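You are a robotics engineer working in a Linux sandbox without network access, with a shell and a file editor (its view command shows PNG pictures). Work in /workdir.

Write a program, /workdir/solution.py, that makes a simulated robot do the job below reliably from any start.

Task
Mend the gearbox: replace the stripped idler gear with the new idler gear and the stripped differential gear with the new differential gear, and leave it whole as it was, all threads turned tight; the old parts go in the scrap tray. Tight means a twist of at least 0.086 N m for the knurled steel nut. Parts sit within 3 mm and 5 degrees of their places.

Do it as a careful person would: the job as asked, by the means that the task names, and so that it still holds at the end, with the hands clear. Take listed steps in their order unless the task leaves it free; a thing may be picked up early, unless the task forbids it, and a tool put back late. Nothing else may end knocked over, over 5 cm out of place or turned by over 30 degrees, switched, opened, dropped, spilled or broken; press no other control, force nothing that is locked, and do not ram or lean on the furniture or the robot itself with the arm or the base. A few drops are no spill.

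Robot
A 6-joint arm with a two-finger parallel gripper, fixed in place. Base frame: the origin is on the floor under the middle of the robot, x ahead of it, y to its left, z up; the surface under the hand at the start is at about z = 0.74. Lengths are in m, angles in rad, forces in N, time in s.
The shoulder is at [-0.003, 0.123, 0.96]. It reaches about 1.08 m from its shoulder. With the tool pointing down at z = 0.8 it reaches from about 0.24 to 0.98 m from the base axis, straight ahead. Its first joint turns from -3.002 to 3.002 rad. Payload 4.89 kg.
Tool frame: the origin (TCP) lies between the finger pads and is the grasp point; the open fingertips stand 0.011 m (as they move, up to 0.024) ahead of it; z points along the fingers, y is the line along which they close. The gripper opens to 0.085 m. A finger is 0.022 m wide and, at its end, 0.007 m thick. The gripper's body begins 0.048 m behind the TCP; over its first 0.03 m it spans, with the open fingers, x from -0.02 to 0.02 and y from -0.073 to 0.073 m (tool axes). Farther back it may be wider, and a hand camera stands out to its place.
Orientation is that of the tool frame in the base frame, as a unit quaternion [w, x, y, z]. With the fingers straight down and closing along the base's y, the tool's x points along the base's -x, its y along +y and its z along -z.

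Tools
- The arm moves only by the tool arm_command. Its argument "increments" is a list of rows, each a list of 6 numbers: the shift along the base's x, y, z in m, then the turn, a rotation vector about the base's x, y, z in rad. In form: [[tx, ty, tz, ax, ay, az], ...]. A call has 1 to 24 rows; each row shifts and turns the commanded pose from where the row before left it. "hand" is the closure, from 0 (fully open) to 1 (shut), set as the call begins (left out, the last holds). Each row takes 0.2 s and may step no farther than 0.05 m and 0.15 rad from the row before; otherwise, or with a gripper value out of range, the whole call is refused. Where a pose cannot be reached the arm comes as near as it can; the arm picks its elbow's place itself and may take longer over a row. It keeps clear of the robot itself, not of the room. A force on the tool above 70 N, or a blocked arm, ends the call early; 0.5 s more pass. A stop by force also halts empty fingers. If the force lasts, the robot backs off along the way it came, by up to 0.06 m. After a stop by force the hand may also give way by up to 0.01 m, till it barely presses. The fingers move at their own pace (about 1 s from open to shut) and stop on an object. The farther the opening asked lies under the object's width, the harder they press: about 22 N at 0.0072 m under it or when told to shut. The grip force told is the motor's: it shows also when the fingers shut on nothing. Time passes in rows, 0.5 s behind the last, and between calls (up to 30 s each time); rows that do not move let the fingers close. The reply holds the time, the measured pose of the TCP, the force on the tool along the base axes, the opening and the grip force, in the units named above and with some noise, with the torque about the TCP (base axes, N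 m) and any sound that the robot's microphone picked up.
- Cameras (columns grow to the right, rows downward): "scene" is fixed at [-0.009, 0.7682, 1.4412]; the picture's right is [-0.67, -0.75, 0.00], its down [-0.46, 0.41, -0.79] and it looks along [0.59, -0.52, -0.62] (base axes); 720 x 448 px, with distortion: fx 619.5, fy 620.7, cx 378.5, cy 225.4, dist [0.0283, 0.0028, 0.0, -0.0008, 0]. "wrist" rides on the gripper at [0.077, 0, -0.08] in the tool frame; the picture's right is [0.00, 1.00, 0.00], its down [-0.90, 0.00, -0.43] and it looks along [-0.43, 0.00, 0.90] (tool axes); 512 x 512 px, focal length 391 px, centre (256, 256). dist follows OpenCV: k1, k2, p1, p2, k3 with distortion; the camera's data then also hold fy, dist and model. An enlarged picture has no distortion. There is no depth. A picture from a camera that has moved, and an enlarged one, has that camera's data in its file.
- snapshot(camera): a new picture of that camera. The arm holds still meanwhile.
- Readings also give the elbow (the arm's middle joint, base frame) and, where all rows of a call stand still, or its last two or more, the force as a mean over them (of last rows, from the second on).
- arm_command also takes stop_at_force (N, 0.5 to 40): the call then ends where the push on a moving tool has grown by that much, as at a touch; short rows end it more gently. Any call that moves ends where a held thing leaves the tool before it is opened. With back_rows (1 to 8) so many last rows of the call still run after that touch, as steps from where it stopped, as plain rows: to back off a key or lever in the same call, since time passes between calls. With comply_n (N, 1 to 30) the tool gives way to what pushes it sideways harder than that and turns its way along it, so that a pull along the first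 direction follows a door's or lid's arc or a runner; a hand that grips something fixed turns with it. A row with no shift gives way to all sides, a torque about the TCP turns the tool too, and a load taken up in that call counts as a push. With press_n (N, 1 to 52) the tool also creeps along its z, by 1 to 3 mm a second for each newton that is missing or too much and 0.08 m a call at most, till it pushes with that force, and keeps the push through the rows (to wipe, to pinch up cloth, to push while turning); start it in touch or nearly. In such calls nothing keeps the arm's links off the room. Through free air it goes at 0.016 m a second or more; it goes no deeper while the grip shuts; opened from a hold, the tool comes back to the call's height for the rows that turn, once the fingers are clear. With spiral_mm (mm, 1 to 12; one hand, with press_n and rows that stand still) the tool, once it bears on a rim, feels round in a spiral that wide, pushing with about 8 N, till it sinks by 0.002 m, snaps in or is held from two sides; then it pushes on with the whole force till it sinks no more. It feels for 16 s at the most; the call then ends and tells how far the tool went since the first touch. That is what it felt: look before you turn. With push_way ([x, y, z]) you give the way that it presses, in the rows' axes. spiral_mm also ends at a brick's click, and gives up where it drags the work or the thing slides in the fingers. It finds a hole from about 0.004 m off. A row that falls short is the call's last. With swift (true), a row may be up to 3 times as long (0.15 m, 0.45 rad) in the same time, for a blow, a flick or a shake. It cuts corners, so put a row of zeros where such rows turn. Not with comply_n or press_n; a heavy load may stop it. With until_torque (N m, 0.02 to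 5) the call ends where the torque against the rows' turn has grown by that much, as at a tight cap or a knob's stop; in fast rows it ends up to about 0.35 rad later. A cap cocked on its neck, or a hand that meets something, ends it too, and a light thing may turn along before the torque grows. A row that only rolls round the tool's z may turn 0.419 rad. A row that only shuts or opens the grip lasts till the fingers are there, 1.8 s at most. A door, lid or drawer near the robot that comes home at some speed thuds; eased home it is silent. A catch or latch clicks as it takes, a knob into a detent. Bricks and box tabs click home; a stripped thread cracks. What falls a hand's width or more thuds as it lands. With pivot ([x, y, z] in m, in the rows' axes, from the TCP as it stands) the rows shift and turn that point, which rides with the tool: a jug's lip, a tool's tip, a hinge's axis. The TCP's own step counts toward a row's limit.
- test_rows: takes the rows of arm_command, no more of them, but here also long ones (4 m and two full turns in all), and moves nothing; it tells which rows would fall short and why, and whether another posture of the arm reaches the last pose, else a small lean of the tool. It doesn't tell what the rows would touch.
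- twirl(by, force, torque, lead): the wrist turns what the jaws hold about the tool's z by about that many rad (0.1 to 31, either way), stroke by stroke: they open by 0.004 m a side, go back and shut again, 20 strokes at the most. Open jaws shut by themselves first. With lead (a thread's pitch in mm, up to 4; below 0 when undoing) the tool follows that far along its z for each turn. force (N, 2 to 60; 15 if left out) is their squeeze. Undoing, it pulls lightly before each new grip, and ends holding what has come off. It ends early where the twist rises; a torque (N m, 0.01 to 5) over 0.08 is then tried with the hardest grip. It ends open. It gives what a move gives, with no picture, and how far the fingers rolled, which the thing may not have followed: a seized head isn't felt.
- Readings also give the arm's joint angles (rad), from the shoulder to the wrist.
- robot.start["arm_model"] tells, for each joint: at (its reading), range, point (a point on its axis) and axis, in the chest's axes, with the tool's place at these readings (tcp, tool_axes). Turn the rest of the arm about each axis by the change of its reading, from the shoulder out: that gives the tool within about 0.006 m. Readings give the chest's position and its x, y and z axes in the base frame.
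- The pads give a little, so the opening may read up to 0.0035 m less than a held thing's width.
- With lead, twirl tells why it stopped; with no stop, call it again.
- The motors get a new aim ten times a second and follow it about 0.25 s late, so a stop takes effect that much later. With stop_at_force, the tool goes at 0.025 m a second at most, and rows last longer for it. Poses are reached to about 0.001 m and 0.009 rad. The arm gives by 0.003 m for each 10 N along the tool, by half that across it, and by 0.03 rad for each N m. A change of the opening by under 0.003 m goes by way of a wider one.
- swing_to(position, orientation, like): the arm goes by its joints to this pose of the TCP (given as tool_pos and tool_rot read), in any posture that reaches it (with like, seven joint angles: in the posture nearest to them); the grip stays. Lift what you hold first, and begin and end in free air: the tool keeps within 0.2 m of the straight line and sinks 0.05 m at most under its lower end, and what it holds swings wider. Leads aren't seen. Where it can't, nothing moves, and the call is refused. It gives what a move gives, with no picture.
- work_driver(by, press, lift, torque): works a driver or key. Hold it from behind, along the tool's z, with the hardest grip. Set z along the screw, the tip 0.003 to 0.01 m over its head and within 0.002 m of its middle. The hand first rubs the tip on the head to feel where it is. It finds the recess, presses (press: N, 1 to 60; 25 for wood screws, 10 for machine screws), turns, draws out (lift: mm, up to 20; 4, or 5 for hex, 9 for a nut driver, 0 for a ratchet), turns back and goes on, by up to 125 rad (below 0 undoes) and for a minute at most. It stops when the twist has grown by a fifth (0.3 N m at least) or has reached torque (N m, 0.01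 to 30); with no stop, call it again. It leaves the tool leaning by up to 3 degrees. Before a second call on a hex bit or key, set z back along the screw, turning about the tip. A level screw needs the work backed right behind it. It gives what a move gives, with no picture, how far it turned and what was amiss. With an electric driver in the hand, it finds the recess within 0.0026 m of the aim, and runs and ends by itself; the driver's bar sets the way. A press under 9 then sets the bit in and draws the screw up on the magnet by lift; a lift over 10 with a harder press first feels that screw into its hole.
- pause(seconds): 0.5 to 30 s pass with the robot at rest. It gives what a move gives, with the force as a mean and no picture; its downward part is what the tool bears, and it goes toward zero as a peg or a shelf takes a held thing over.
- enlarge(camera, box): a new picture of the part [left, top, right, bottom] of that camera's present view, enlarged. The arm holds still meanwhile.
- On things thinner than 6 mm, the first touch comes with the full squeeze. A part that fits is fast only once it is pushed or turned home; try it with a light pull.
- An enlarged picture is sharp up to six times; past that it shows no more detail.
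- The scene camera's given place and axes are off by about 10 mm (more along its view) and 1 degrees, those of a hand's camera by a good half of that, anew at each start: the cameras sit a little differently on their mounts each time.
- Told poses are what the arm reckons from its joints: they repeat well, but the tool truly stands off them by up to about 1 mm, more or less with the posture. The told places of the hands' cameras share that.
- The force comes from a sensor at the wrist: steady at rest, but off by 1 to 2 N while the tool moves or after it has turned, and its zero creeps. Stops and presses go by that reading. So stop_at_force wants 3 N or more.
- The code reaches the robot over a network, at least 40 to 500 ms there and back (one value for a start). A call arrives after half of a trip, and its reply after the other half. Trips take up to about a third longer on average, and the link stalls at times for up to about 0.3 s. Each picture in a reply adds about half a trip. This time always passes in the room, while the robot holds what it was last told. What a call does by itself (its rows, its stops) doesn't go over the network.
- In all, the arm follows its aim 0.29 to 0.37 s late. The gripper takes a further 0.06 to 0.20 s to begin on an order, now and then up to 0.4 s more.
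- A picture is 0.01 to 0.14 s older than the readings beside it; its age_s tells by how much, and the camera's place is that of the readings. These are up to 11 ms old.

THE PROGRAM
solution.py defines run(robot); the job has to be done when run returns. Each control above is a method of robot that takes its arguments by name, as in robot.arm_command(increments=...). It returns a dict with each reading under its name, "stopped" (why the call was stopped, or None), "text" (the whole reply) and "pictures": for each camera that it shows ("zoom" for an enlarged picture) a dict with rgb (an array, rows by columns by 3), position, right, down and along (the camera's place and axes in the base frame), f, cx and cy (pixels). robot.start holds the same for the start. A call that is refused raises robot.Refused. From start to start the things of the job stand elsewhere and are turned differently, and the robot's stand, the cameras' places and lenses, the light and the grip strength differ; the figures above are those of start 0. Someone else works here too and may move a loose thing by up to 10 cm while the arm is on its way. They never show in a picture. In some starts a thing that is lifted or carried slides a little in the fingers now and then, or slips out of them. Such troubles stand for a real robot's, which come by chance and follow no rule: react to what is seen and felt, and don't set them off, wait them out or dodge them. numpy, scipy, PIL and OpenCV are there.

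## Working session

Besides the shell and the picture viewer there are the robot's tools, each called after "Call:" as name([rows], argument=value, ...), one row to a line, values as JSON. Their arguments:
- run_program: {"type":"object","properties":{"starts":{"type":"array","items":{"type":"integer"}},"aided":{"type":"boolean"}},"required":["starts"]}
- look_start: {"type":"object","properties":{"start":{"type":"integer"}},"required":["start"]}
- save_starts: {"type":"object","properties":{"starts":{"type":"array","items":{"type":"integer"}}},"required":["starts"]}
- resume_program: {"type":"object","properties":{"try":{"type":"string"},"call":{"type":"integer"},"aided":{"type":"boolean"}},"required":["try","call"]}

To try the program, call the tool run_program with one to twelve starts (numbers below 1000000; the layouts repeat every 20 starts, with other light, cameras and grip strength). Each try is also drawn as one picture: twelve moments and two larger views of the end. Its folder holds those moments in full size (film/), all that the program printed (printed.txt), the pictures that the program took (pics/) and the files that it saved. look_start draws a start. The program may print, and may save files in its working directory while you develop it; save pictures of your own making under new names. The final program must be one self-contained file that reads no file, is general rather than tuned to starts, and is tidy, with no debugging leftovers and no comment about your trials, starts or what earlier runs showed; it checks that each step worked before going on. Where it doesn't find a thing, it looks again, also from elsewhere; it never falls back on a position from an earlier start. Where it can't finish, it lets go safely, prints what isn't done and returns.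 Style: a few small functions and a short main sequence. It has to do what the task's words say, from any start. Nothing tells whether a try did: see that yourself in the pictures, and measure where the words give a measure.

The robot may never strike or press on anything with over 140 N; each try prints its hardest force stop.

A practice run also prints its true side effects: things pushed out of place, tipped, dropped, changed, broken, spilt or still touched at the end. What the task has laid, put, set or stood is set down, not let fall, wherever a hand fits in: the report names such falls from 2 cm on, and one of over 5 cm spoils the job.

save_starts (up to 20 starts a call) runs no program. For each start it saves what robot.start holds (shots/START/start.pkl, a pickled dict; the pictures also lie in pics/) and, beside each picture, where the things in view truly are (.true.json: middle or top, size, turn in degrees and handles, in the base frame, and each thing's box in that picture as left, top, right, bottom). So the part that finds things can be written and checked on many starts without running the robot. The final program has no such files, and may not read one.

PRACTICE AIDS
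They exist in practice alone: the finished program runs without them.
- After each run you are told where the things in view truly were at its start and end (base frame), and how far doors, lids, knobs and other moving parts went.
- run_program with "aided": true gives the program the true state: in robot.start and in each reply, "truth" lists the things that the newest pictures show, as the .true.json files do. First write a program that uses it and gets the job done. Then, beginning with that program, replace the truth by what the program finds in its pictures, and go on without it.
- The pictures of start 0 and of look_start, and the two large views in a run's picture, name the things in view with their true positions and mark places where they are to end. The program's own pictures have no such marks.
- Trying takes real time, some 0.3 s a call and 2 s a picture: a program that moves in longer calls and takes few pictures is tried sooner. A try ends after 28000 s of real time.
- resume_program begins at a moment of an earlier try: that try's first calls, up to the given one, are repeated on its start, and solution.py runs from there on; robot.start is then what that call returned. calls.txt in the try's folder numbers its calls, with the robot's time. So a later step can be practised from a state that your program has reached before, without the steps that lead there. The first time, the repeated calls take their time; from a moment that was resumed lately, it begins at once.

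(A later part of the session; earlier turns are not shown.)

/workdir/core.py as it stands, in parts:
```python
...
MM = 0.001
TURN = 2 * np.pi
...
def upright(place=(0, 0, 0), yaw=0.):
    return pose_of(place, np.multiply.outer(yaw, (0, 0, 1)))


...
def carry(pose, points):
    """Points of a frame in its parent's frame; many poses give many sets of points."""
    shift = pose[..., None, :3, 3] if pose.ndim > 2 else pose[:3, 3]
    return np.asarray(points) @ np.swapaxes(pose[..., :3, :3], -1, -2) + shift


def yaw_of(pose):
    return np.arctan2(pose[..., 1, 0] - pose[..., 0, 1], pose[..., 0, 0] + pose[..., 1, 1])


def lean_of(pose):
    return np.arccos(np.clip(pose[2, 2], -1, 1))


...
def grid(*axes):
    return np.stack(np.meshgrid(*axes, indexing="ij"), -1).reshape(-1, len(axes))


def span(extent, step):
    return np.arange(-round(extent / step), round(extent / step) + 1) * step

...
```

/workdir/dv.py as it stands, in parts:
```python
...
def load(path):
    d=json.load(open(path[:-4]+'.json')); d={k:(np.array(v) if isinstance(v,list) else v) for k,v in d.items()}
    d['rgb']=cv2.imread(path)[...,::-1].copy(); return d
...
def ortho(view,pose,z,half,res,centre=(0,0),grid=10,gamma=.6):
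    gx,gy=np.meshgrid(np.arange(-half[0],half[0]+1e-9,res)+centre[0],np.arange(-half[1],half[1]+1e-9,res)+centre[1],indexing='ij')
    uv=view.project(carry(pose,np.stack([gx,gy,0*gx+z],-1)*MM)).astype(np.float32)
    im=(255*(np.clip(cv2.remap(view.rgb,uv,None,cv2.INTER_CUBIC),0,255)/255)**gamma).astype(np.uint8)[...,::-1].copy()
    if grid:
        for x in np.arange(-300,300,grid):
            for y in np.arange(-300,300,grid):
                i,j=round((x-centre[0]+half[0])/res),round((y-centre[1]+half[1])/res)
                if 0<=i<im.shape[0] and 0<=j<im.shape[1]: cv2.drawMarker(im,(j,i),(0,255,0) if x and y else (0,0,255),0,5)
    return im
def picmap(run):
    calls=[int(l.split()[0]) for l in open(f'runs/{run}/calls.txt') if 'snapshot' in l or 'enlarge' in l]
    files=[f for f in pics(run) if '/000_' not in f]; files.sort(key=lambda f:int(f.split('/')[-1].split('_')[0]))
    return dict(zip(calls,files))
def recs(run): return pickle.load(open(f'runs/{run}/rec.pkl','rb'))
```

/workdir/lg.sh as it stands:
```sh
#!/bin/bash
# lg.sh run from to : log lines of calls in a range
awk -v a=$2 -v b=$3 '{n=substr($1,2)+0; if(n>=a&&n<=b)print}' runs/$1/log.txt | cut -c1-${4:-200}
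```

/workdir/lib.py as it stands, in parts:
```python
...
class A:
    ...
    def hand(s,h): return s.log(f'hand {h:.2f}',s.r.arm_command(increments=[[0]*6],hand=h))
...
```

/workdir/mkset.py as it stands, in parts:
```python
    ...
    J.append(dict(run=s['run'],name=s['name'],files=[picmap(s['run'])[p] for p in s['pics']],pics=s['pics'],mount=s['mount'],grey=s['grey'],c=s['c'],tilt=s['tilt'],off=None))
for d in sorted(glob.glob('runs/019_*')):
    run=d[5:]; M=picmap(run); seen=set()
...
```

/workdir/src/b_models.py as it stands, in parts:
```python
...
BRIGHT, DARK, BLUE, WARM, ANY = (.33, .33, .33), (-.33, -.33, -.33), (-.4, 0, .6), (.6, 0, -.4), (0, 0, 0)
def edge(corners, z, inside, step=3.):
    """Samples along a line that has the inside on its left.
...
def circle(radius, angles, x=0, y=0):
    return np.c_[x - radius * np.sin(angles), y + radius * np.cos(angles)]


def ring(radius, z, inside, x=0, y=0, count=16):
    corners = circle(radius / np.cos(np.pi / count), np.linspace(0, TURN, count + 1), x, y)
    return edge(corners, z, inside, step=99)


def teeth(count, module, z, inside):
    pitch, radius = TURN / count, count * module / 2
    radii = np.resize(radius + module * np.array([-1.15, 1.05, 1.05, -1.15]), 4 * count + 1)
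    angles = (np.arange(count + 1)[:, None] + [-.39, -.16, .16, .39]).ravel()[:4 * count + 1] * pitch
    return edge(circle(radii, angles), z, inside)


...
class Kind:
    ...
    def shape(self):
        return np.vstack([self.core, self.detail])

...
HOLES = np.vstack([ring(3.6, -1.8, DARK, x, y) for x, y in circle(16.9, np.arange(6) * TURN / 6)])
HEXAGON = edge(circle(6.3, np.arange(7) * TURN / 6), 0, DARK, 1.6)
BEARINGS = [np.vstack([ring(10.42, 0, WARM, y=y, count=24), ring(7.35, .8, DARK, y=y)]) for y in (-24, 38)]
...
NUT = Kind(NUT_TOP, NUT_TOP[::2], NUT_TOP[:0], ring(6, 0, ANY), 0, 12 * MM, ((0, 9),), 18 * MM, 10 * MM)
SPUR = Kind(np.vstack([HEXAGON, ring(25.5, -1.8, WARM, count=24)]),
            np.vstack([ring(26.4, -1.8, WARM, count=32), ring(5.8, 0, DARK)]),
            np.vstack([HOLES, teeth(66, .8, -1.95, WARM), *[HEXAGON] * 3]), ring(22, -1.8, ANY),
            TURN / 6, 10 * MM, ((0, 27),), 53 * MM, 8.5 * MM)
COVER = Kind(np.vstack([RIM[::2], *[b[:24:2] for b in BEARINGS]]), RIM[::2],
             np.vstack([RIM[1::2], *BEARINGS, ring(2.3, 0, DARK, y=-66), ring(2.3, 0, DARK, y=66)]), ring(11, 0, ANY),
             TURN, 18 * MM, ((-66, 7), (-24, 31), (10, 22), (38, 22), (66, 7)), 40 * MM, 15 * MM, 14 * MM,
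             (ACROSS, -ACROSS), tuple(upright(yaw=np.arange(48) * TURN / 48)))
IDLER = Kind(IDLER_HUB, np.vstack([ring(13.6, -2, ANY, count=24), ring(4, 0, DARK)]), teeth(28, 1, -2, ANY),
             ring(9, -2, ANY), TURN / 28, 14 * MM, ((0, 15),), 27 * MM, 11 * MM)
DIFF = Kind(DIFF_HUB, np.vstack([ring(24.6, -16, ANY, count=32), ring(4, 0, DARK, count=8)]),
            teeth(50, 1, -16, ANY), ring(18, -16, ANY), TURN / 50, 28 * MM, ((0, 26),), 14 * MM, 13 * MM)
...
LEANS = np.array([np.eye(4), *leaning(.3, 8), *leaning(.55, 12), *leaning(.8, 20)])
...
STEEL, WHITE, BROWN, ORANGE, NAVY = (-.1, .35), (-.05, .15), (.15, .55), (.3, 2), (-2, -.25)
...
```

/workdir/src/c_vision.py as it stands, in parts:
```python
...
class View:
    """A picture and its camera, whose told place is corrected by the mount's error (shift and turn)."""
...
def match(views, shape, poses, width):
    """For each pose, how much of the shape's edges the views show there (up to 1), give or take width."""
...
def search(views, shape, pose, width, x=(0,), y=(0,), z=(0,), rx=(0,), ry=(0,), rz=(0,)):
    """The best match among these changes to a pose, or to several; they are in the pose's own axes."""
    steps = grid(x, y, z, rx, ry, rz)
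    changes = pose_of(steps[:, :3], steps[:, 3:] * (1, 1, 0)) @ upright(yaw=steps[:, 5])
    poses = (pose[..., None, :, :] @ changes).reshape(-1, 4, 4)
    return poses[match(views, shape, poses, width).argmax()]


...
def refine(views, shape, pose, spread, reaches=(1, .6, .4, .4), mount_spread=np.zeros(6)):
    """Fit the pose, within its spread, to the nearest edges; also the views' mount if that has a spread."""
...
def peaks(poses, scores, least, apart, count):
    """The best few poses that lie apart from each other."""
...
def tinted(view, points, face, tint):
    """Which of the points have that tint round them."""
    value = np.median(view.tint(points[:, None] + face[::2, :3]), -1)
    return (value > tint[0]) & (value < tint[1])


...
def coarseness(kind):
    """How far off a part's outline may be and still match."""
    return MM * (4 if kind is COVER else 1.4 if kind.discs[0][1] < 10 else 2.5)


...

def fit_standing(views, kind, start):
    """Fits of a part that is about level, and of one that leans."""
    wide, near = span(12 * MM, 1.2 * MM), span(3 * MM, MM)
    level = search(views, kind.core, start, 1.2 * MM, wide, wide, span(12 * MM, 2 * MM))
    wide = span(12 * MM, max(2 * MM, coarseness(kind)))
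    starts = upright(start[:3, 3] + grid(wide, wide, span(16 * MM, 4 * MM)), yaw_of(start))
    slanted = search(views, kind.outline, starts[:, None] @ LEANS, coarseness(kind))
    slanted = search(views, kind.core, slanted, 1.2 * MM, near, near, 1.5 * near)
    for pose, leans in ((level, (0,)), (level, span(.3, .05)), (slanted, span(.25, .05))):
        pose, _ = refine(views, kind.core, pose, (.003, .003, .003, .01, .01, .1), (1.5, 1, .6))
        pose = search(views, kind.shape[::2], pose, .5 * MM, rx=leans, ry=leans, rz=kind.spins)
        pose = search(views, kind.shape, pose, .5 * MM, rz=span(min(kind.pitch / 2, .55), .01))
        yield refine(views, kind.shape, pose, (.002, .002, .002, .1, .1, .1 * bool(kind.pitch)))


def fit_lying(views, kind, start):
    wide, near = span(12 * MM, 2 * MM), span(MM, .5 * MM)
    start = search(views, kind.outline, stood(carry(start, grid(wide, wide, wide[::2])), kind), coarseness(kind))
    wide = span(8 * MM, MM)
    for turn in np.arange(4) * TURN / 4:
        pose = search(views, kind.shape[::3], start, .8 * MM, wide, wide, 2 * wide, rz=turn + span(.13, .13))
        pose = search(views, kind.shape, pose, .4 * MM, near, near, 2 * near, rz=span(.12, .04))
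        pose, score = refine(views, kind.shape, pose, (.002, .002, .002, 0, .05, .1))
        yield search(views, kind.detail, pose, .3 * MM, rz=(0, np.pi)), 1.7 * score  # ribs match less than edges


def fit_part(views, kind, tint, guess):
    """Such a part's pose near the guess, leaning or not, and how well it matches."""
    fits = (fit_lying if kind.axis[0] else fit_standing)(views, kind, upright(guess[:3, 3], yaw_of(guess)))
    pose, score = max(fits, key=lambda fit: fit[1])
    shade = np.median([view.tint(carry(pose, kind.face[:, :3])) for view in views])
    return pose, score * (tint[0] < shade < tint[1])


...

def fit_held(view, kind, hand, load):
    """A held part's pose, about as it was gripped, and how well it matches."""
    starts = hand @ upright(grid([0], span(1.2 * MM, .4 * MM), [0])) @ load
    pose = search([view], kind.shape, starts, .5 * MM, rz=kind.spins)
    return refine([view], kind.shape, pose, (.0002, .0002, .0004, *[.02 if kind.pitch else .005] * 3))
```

View /workdir/v/a.jpg

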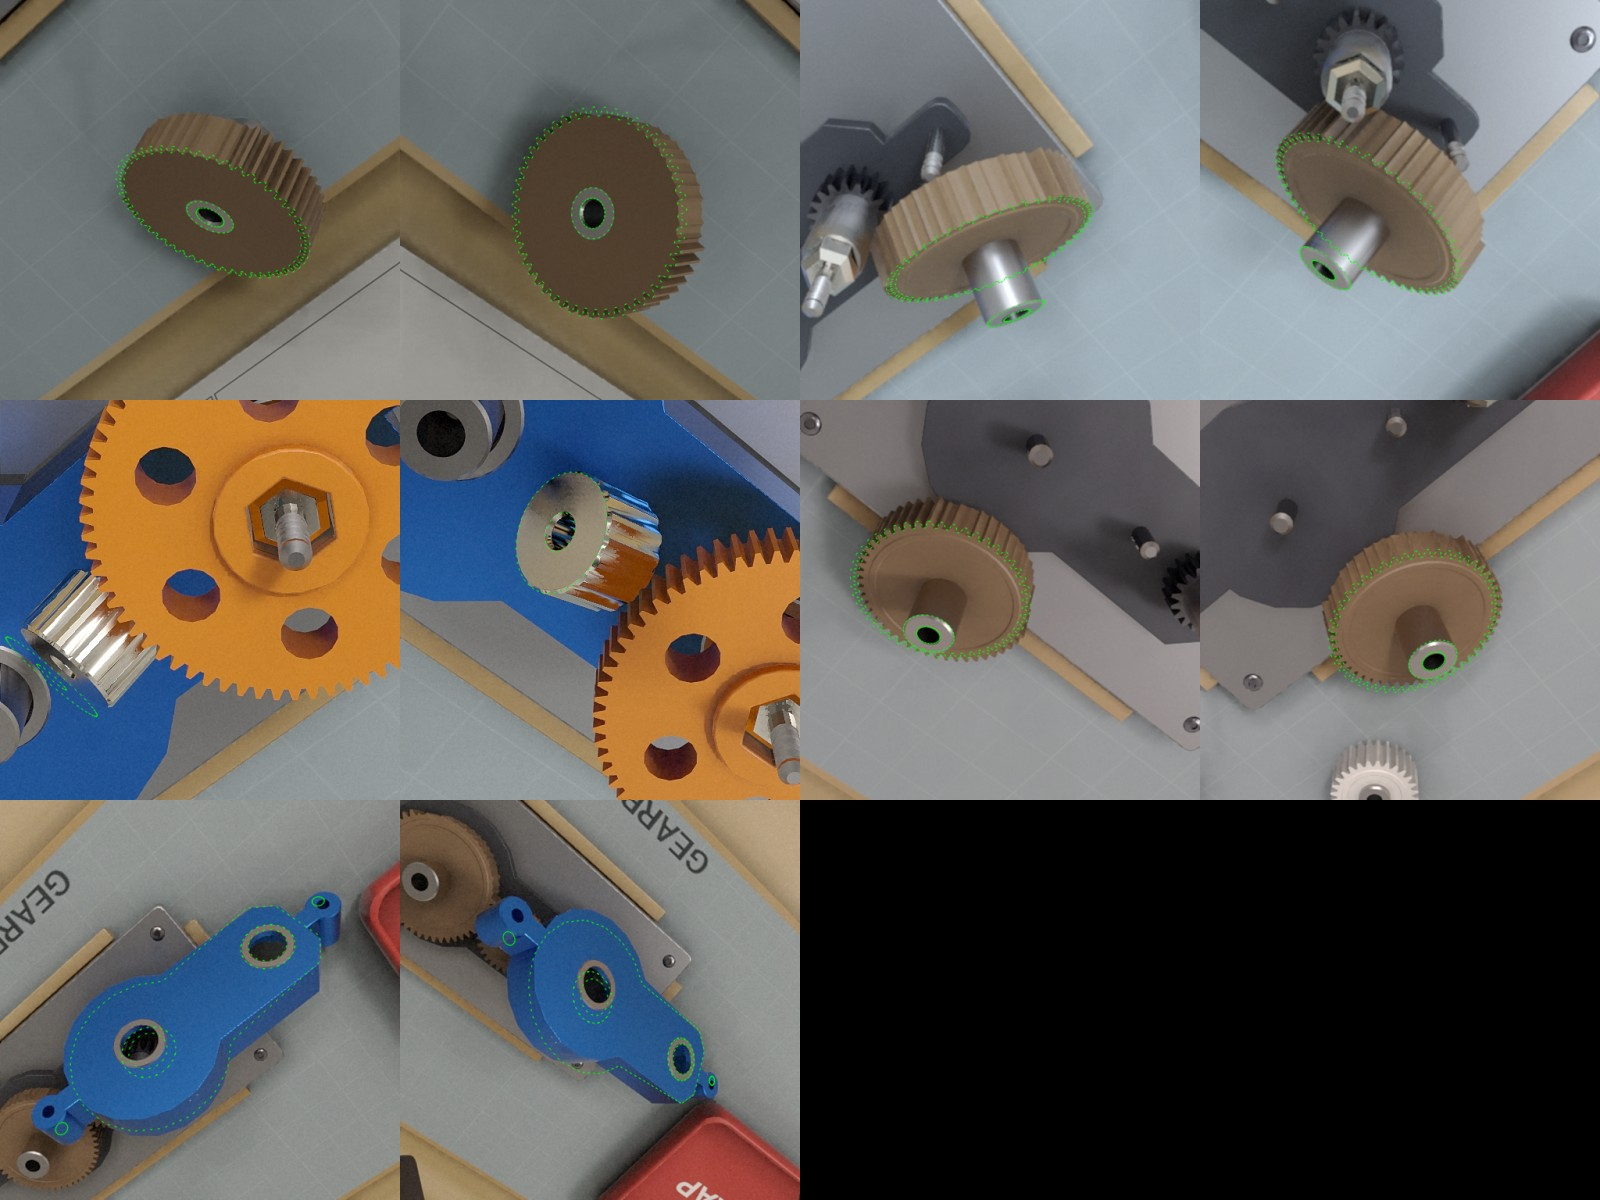

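```bash
cd /workdir && python3 - <<'E'
def sub(f,a,b):
    s=open(f).read(); assert s.count(a)==1,(f,a,s.count(a)); open(f,'w').write(s.replace(a,b))
B='src/b_models.py'; C='src/c_vision.py'
sub(B,", *[HEXAGON] * 3])","])")
s=open(C).read()
a=s.index('def fit_standing'); b=s.index('def fit_lying')
s=s[:a]+'''def fit_standing(views, kind, tint, start):
    """Fits of a part that is about level, and of one that leans; its hub counts as much as all its teeth."""
    wide, near = span(12 * MM, 1.2 * MM), span(3 * MM, MM)
    level = search(views, kind.core, start, 1.2 * MM, wide, wide, span(12 * MM, 2 * MM))
    wide = span(21 * MM, 3 * MM)
    points = start[:3, 3] + grid(wide, wide, wide)
    points = points[np.all([tinted(view, points, kind.face, tint) for view in views], 0)]
    poses = (upright(points, yaw_of(start))[:, None] @ LEANS).reshape(-1, 4, 4)
    starts = [level, *peaks(poses, match(views, kind.outline, poses, coarseness(kind)), .2, 6 * MM, 3)]
    for pose in starts:
        pose = search(views, kind.core, pose, MM, 1.5 * near, 1.5 * near, 2 * near)
        pose, _ = refine(views, kind.core, pose, (.003, .003, .003, .01, .01, .1), (1.5, 1, .6))
        for leans in ((0,), span(.3, .05)):
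            fit = search(views, kind.shape[::2], pose, .5 * MM, rx=leans, ry=leans, rz=kind.spins)
            fit = search(views, kind.shape, fit, .5 * MM, rz=span(min(kind.pitch / 2, .55), .01))
            fit, score = refine(views, kind.shape, fit, (.002, .002, .002, .1, .1, .1 * bool(kind.pitch)))
            yield fit, (score + match(views, kind.core, fit[None], .3 * MM)[0]) / 2


'''+s[b:]
s=s.replace("def fit_lying(views, kind, start)","def fit_lying(views, kind, tint, start)").replace("(views, kind, upright(guess[:3, 3], yaw_of(guess)))","(views, kind, tint, upright(guess[:3, 3], yaw_of(guess)))")
open(C,'w').write(s)
E
./build.sh; export OMP_NUM_THREADS=1 OPENBLAS_NUM_THREADS=1; time python3 t25.py 1 8 14 21 24 25 27 31 33 35 40 29 26 38 43
```

```text
 1 8_start10  new differen  139 0.19 0.67 0.19 16.0s err [ 0 -1  0] tilt 139 
 8 8_start11  new differen  139 0.18 0.70 0.15 19.9s err [ 1  0 -1] tilt 139 
14 8_start12  new idler ge  180 0.38 0.72 0.13 13.8s err [0 0 0] tilt 180 
21 9_start0   stripped idl  162 0.33 0.54 0.00  7.0s err [ 0 -1  1] tilt 162 
24 9_start1   cover's nut   180 0.47 0.57 0.13 11.9s err [-1  1  0] tilt 179 
25 9_start1   stripped dif  139 0.18 0.29 0.22 10.7s err [ 2 -2 -1] tilt 147 LOW
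27 9_start11  stripped dif   47 0.36 0.06 0.33  8.4s err [ 0 -1 -1] tilt 47 LOW
31 9_start14  cover          52 0.19  6.0s err [4 1 2] tilt 51 MISS
33 9_start19  spur gear's   125 0.00 0.00 0.24  6.5s err [ 4 -2 -4] tilt 90 MISS
35 9_start2   spur gear     169 0.28 0.46  5.3s err [-1 -1  0] tilt 168 
40 9_start3   stripped dif   21 0.58 0.00 0.00  8.1s err [0 0 0] tilt 21 
29 9_start13  spur gear      15 0.48 0.35  7.0s err [0 0 1] tilt 14 
26 9_start11  cover           9 0.66  6.4s err [ 0 -1 -1] tilt 9 
38 9_start2   spur gear     180 0.41 0.53  7.4s err [ 0 -1  0] tilt 180 
43 9_start8   new idler ge   27 0.76 0.56 0.17  9.2s err [0 0 1] tilt 28 
11 of 15
real	1m16.681s
user	2m22.655s
sys	0m2.285s
```

```bash
cd /workdir && cat > t27.py <<'E'
from dv import *
S=pickle.load(open('v/set.pkl','rb')); ims=[]
for i,K in ((25,DIFF.upsets[0]),(27,DIFF)):
    s=S[i]; v=[View(load(f),s['mount'],s['grey']) for f in s['files']]
    for p,sc in fit_standing(v,K,BROWN,upright(s['c']+s['off'])):
        print(i,round(sc,2),((carry(p,(0,0,-K.height/2))-s['c'])*1e3).round(),np.degrees(lean_of(p)).round(),p[:2,2].round(2),[match(v,sh,p[None],w)[0].round(2) for sh,w in ((K.core,.0003),(K.detail,.0003),(K.outline,.001),(K.outline,.0025))])
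E
python3 t27.py | sed 's/np.float64//g;s/np.float32//g'
```

```text
25 0.16 [  1. -10.  -1.] 1.0 [-0.01 -0.01] [(0.26), (0.01), (0.15), (0.29)]
25 0.18 [ 6. -8. -1.] 21.0 [-0.33 -0.14] [(0.28), (0.02), (0.16), (0.33)]
25 0.19 [ 5. -6. -4.] 18.0 [-0.21 -0.22] [(0.31), (0.0), (0.14), (0.4)]
25 0.2 [ 9. -3. -2.] 40.0 [-0.46 -0.46] [(0.31), (0.04), (0.07), (0.3)]
25 0.28 [ 2. -1. -4.] 32.0 [ 0.   -0.54] [(0.46), (0.02), (0.24), (0.4)]
25 0.35 [ 0.  0. -2.] 41.0 [ 0.14 -0.64] [(0.49), (0.15), (0.49), (0.48)]
25 0.18 [  6.   3. -17.] 31.0 [ 0.02 -0.52] [(0.28), (0.02), (0.22), (0.36)]
25 0.12 [  2.   2. -16.] 34.0 [ 0.29 -0.49] [(0.2), (0.0), (0.14), (0.3)]
27 0.05 [ -5.   4. -13.] 2.0 [-0.02  0.02] [(0.06), (0.02), (0.08), (0.12)]
27 0.06 [ -8.   6. -13.] 15.0 [ 0.2  -0.15] [(0.08), (0.02), (0.04), (0.1)]
27 0.21 [ 1. -1.  0.] 46.0 [-0.21 -0.69] [(0.34), (0.0), (0.27), (0.33)]
27 0.34 [-0. -1. -1.] 46.0 [-0.12 -0.71] [(0.49), (0.09), (0.4), (0.37)]
27 0.22 [ 1. -1.  0.] 46.0 [-0.21 -0.69] [(0.36), (0.0), (0.26), (0.33)]
27 0.28 [-1. -1.  0.] 46.0 [-0.14 -0.71] [(0.41), (0.09), (0.37), (0.38)]
27 0.06 [  7.  -6. -32.] 31.0 [-0.52 -0.  ] [(0.11), (-0.0), (0.14), (0.21)]
27 0.06 [  7. -10. -32.] 32.0 [-0.46  0.25] [(0.09), (0.01), (0.05), (0.14)]
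```

```bash
cd /workdir && python3 - <<'E'
B='src/b_models.py'; C='src/c_vision.py'
s=open(B).read()
s=s.replace("HEXAGON = edge(circle(6.3, np.arange(7) * TURN / 6), 0, DARK, 1.6)","HEXAGON = edge(circle(6.3, np.arange(7) * TURN / 6), 0, DARK, .8)").replace("ring(25.5, -1.8, WARM, count=24)","ring(25.5, -1.8, WARM)")
open(B,'w').write(s)
s=open(C).read()
a=s.index('def fit_standing'); b=s.index('def fit_lying')
s=s[:a]+'''def settle(views, kind, pose):
    """Bring a standing part's rough pose nearer, in place and in lean."""
    for step in (1.5 * MM, .5 * MM):
        near, leans = span(3 * step, step), span(200 * step, 40 * step)
        pose = search(views, kind.core, pose, .7 * step, near, near, 1.5 * near)
        pose = search(views, kind.outline, pose, MM, rx=leans, ry=leans, rz=kind.spins if kind is COVER else (0,))
    return pose


def fit_standing(views, kind, tint, start):
    """Fits of a part that is level, and of one that leans; its hub counts as much as all its teeth."""
    wide = span(12 * MM, 1.2 * MM)
    level = search(views, kind.core, start, 1.2 * MM, wide, wide, span(12 * MM, 2 * MM))
    wide = span(21 * MM, 3 * MM)
    points = start[:3, 3] + grid(wide, wide, wide)
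    points = points[np.all([tinted(view, points, kind.face, tint) for view in views], 0)]
    poses = (upright(points, yaw_of(start))[:, None] @ LEANS).reshape(-1, 4, 4)
    rough = peaks(poses, match(views, kind.outline, poses, coarseness(kind)), .2, 6 * MM, 3)
    for pose in [level] + [settle(views, kind, pose) for pose in [level] + rough]:
        pose, _ = refine(views, kind.core, pose, (.003, .003, .003, .01, .01, .1), (1.5, 1, .6))
        pose = search(views, kind.shape, pose, .5 * MM, rz=span(np.clip(kind.pitch / 2, 0, .55), .01))
        pose, score = refine(views, kind.shape, pose, (.002, .002, .002, .1, .1, .1 * bool(kind.pitch)))
        yield pose, (score + match(views, kind.core, pose[None], .3 * MM)[0]) / 2


'''+s[b:]
open(C,'w').write(s)
E
./build.sh; export OMP_NUM_THREADS=1 OPENBLAS_NUM_THREADS=1; python3 t27.py | sed 's/np.float64//g;s/np.float32//g'; time python3 t25.py 1 8 14 21 24 25 27 31 33 35 40 29 26 38 43 39 34 41
```

```text
25 0.17 [ 2. -9. -5.] 2.0 [ 0.01 -0.03] [(0.28), (0.01), (0.14), (0.34)]
25 0.18 [ 5. -7. -4.] 13.0 [-0.19 -0.13] [(0.31), (-0.01), (0.16), (0.39)]
25 0.37 [-1. -1. -0.] 37.0 [ 0.17 -0.57] [(0.57), (0.07), (0.43), (0.46)]
25 0.51 [-0. -0. -0.] 41.0 [ 0.14 -0.65] [(0.68), (0.25), (0.51), (0.48)]
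25 0.2 [  6.   1. -14.] 30.0 [-0.07 -0.5 ] [(0.33), (0.01), (0.26), (0.37)]
27 0.05 [ -5.   4. -13.] 1.0 [-0.02  0.02] [(0.07), (0.02), (0.09), (0.12)]
27 0.05 [ -1.   2. -12.] 25.0 [-0.39  0.15] [(0.07), (0.01), (0.12), (0.17)]
27 0.31 [-1.  0.  1.] 48.0 [-0.14 -0.73] [(0.43), (0.12), (0.39), (0.38)]
27 0.3 [-1. -0.  1.] 48.0 [-0.14 -0.73] [(0.42), (0.11), (0.4), (0.38)]
27 0.05 [  7.  -5. -34.] 26.0 [-0.43 -0.12] [(0.08), (0.02), (0.18), (0.23)]
 1 8_start10  new differen  139 0.16 0.66 0.20 14.7s err [ 0 -1  0] tilt 139 
 8 8_start11  new differen  139 0.17 0.70 0.15 14.9s err [ 1  0 -1] tilt 139 
14 8_start12  new idler ge  180 0.37 0.72 0.13 13.8s err [0 0 0] tilt 180 
21 9_start0   stripped idl  162 0.30 0.55 0.00  5.9s err [ 0 -1  1] tilt 162 
24 9_start1   cover's nut   180 0.46 0.57 0.13 13.0s err [-1  1  0] tilt 179 
25 9_start1   stripped dif  139 0.16 0.51 0.00 10.7s err [0 0 0] tilt 139 
27 9_start11  stripped dif   47 0.36 0.19 0.33  8.1s err [ 0 -1 -1] tilt 47 LOW
31 9_start14  cover          52 0.27  6.7s err [2 1 1] tilt 49 LOW
33 9_start19  spur gear's   125 0.44 0.46 0.00  8.6s err [ -9 -28 -14] tilt 117 WRONG <<<<
35 9_start2   spur gear     169 0.36 0.55  3.7s err [-1 -1  0] tilt 168 
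40 9_start3   stripped dif   21 0.57 0.21 0.00  7.4s err [ 0  0 -1] tilt 21 
29 9_start13  spur gear      15 0.56 0.36  5.9s err [0 0 1] tilt 15 
26 9_start11  cover           9 0.65  6.4s err [ 0 -1 -1] tilt 8 
38 9_start2   spur gear     180 0.47 0.63  6.6s err [ 0 -1  0] tilt 180 
43 9_start8   new idler ge   27 0.76 0.40 0.16  9.2s err [0 0 1] tilt 28 
39 9_start3   new differen   16 0.69 0.25 0.16 10.4s err [0 0 0] tilt 15 
34 9_start2   new differen   13 0.70 0.26 0.21 10.4s err [-1  0  0] tilt 13 
41 9_start3   new differen   15 0.71 0.25 0.18 10.4s err [0 0 0] tilt 15 
15 of 18
real	1m25.748s
user	2m45.742s
sys	0m1.679s
```

```bash
cd /workdir && cat > t28.py <<'E'
from dv import *
for d in sorted(glob.glob('runs/019_*')):
    run=d[5:]; M=picmap(run)
    for r in recs(run):
        if r[0]=='fit_held' and (r[6]<.4 or 'diff' in r[1]):
            n=r[1]; K=NUT if 'nut' in n else SPUR if 'spur' in n else COVER if n=='cover' else IDLER if 'idler' in n else DIFF
            v=View(load(M[r[2][0]]),r[3]); hand,ld=r[4]; out=[]
            for zs in ([0],span(1.5*MM,.5*MM)):
                starts=hand@upright(grid([0],span(1.2*MM,.4*MM),zs))@ld
                p=search([v],K.shape,starts,.5*MM,rz=K.spins); p,s=refine([v],K.shape,p,(.0002,.0002,.0004,*[.02 if K.pitch else .005]*3))
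                q=inv(hand)@p; out.append(f'{s:.2f} core {match([v],K.core,p[None],.0003)[0]:.2f} {((q-ld)[:3,3]*1e3).round(1)} l{np.degrees(lean_of(q)):.1f}')
            p=search([v],K.core,starts,.5*MM); p=search([v],K.shape,p,.5*MM,rx=span(.06,.02),ry=span(.06,.02),rz=K.spins); p,s=refine([v],K.shape,p,(.0002,.0002,.0004,*[.02 if K.pitch else .005]*3))
            q=inv(hand)@p; out.append(f'{s:.2f} {((q-ld)[:3,3]*1e3).round(1)} l{np.degrees(lean_of(q)):.1f}')
            print(run[4:],n[:8],r[2],f'{r[6]:.2f} l{np.degrees(lean_of(ld)):.1f}',' | '.join(out))
E
python3 t28.py; ./lg.sh 019_start11 385 400 170 | grep -v '   T '
```

```text
start0 new diff [429] 0.41 l0.2 0.41 core 0.49 [0.2 0.2 0.3] l0.3 | 0.41 core 0.48 [0.1 0.2 0.4] l0.4 | 0.40 [0.1 0.2 0.5] l0.5
start13 new diff [380] 0.41 l0.3 0.41 core 0.43 [-0.2 -0.1  0.1] l0.3 | 0.41 core 0.43 [-0.2 -0.1  0.1] l0.3 | 0.41 [-0.2 -0.1  0.1] l0.3
start2 new diff [461] 0.45 l0.2 0.45 core 0.54 [-0.4  0.8  0.1] l0.5 | 0.45 core 0.54 [-0.3  0.8 -0. ] l0.5 | 0.45 [-0.3  0.8 -0. ] l0.6
start3 new diff [925] 0.15 l0.1 0.15 core 0.28 [ 0.   0.1 -0.1] l0.4 | 0.42 core 0.48 [-0.2  0.1 -0.9] l0.2 | 0.42 [-0.3 -0.  -0.7] l0.4
start3 new diff [956] 0.41 l0.2 0.41 core 0.53 [-0.   0.1  0.2] l0.1 | 0.41 core 0.53 [-0.   0.1  0.2] l0.1 | 0.41 [-0.1  0.1  0.4] l0.3
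start4 new diff [455] 0.18 l0.3 0.18 core 0.33 [-0.1  0.5 -0.3] l0.9 | 0.44 core 0.55 [-0.4  0.4 -1.2] l0.5 | 0.44 [-0.4  0.4 -1.2] l0.5
start4 new diff [486] 0.44 l0.4 0.44 core 0.58 [-0.2  0.4 -0.3] l0.1 | 0.45 core 0.58 [-0.1  0.4 -0.4] l0.1 | 0.43 [-0.1  0.4 -0.4] l0.1
start6 new diff [485] 0.44 l0.1 0.44 core 0.57 [0.1 0.3 0.6] l0.1 | 0.43 core 0.57 [0.1 0.2 0.6] l0.0 | 0.43 [0.  0.3 0.7] l0.0
start8 new diff [376] 0.45 l0.4 0.45 core 0.52 [-0.2 -0.  -0. ] l0.2 | 0.45 core 0.52 [-0.2 -0.  -0. ] l0.2 | 0.44 [-0.2 -0.  -0. ] l0.2
[386 729]   . 6 {'hand': 0.0} (288.5 -665.1 857.0 y-129.9 l0.1) F [-5.6, -1.0, 0.9] Tz 0.02 gap 0.0847 0.0  
[389 732]   . 12 {'hand': 0.0} (288.8 -665.3 857.0 y-50.1 l0.1) F [-2.5, -0.4, 0.0] Tz 0.02 gap 0.0847 0.1  
[390 732]  FIT DIFF stripped differential gear [387, 390] 0.03 (275.3 -666.2 784.8 y55.0 l1.6) moved (-7.6 10.0 8.0 y-5.0 l1.6) err [-5.7, 3.4, -13.2] true yaw 177.0 tilt
[390 732]  FIT DIFF.upsets[0] stripped differential gear [387, 390] 0.00 (292.1 -662.1 800.9 y-164.8 l71.7) moved (4.4 -2.5 24.1 y135.2 l71.7) err [24.3, 6.3, 12.5] true 
[390 732]  FIT DIFF.upsets[1] stripped differential gear [387, 390] 0.32 (280.2 -657.4 785.1 y-96.5 l1.9) moved (2.5 10.2 -13.7 y-156.5 l1.9) err [-0.9, 11.7, -23.9] true
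[392 742]   . 4 {'hand': 0.0} (422.9 -677.0 856.9 y-50.1 l0.1) F [-2.9, -0.2, 0.3] Tz 0.01 gap 0.0847 0.0  
[395 746]   . 12 {'hand': 0.0} (423.0 -677.0 856.9 y-130.1 l0.3) F [-6.2, -0.7, 0.9] Tz 0.03 gap 0.0847 0.0  
[396 746]  FIT DIFF stripped differential gear [393, 396] 0.00 (415.7 -686.8 788.5 y5.7 l32.9) moved (-6.1 -10.2 11.7 y5.7 l32.9) err [140.6, -21.6, -7.2] true yaw 177.0 
[396 746]  FIT DIFF.upsets[0] stripped differential gear [393, 396] 0.00 (410.8 -693.6 778.6 y8.4 l0.9) moved (-11.0 -16.9 1.8 y8.4 l0.9) err [129.6, -23.8, -19.4] true y
[396 746]  FIT DIFF.upsets[1] stripped differential gear [393, 396] 0.00 (404.1 -667.6 813.4 y-92.1 l0.7) moved (-17.6 9.1 14.6 y-92.1 l0.7) err [123.1, 2.1, 4.4] true ya
[398 755]   . 2 {'hand': 0.0} (406.3 -686.9 856.9 y-129.9 l0.3) F [-5.4, -0.4, 1.5] Tz 0.03 gap 0.0847 0.0  
```

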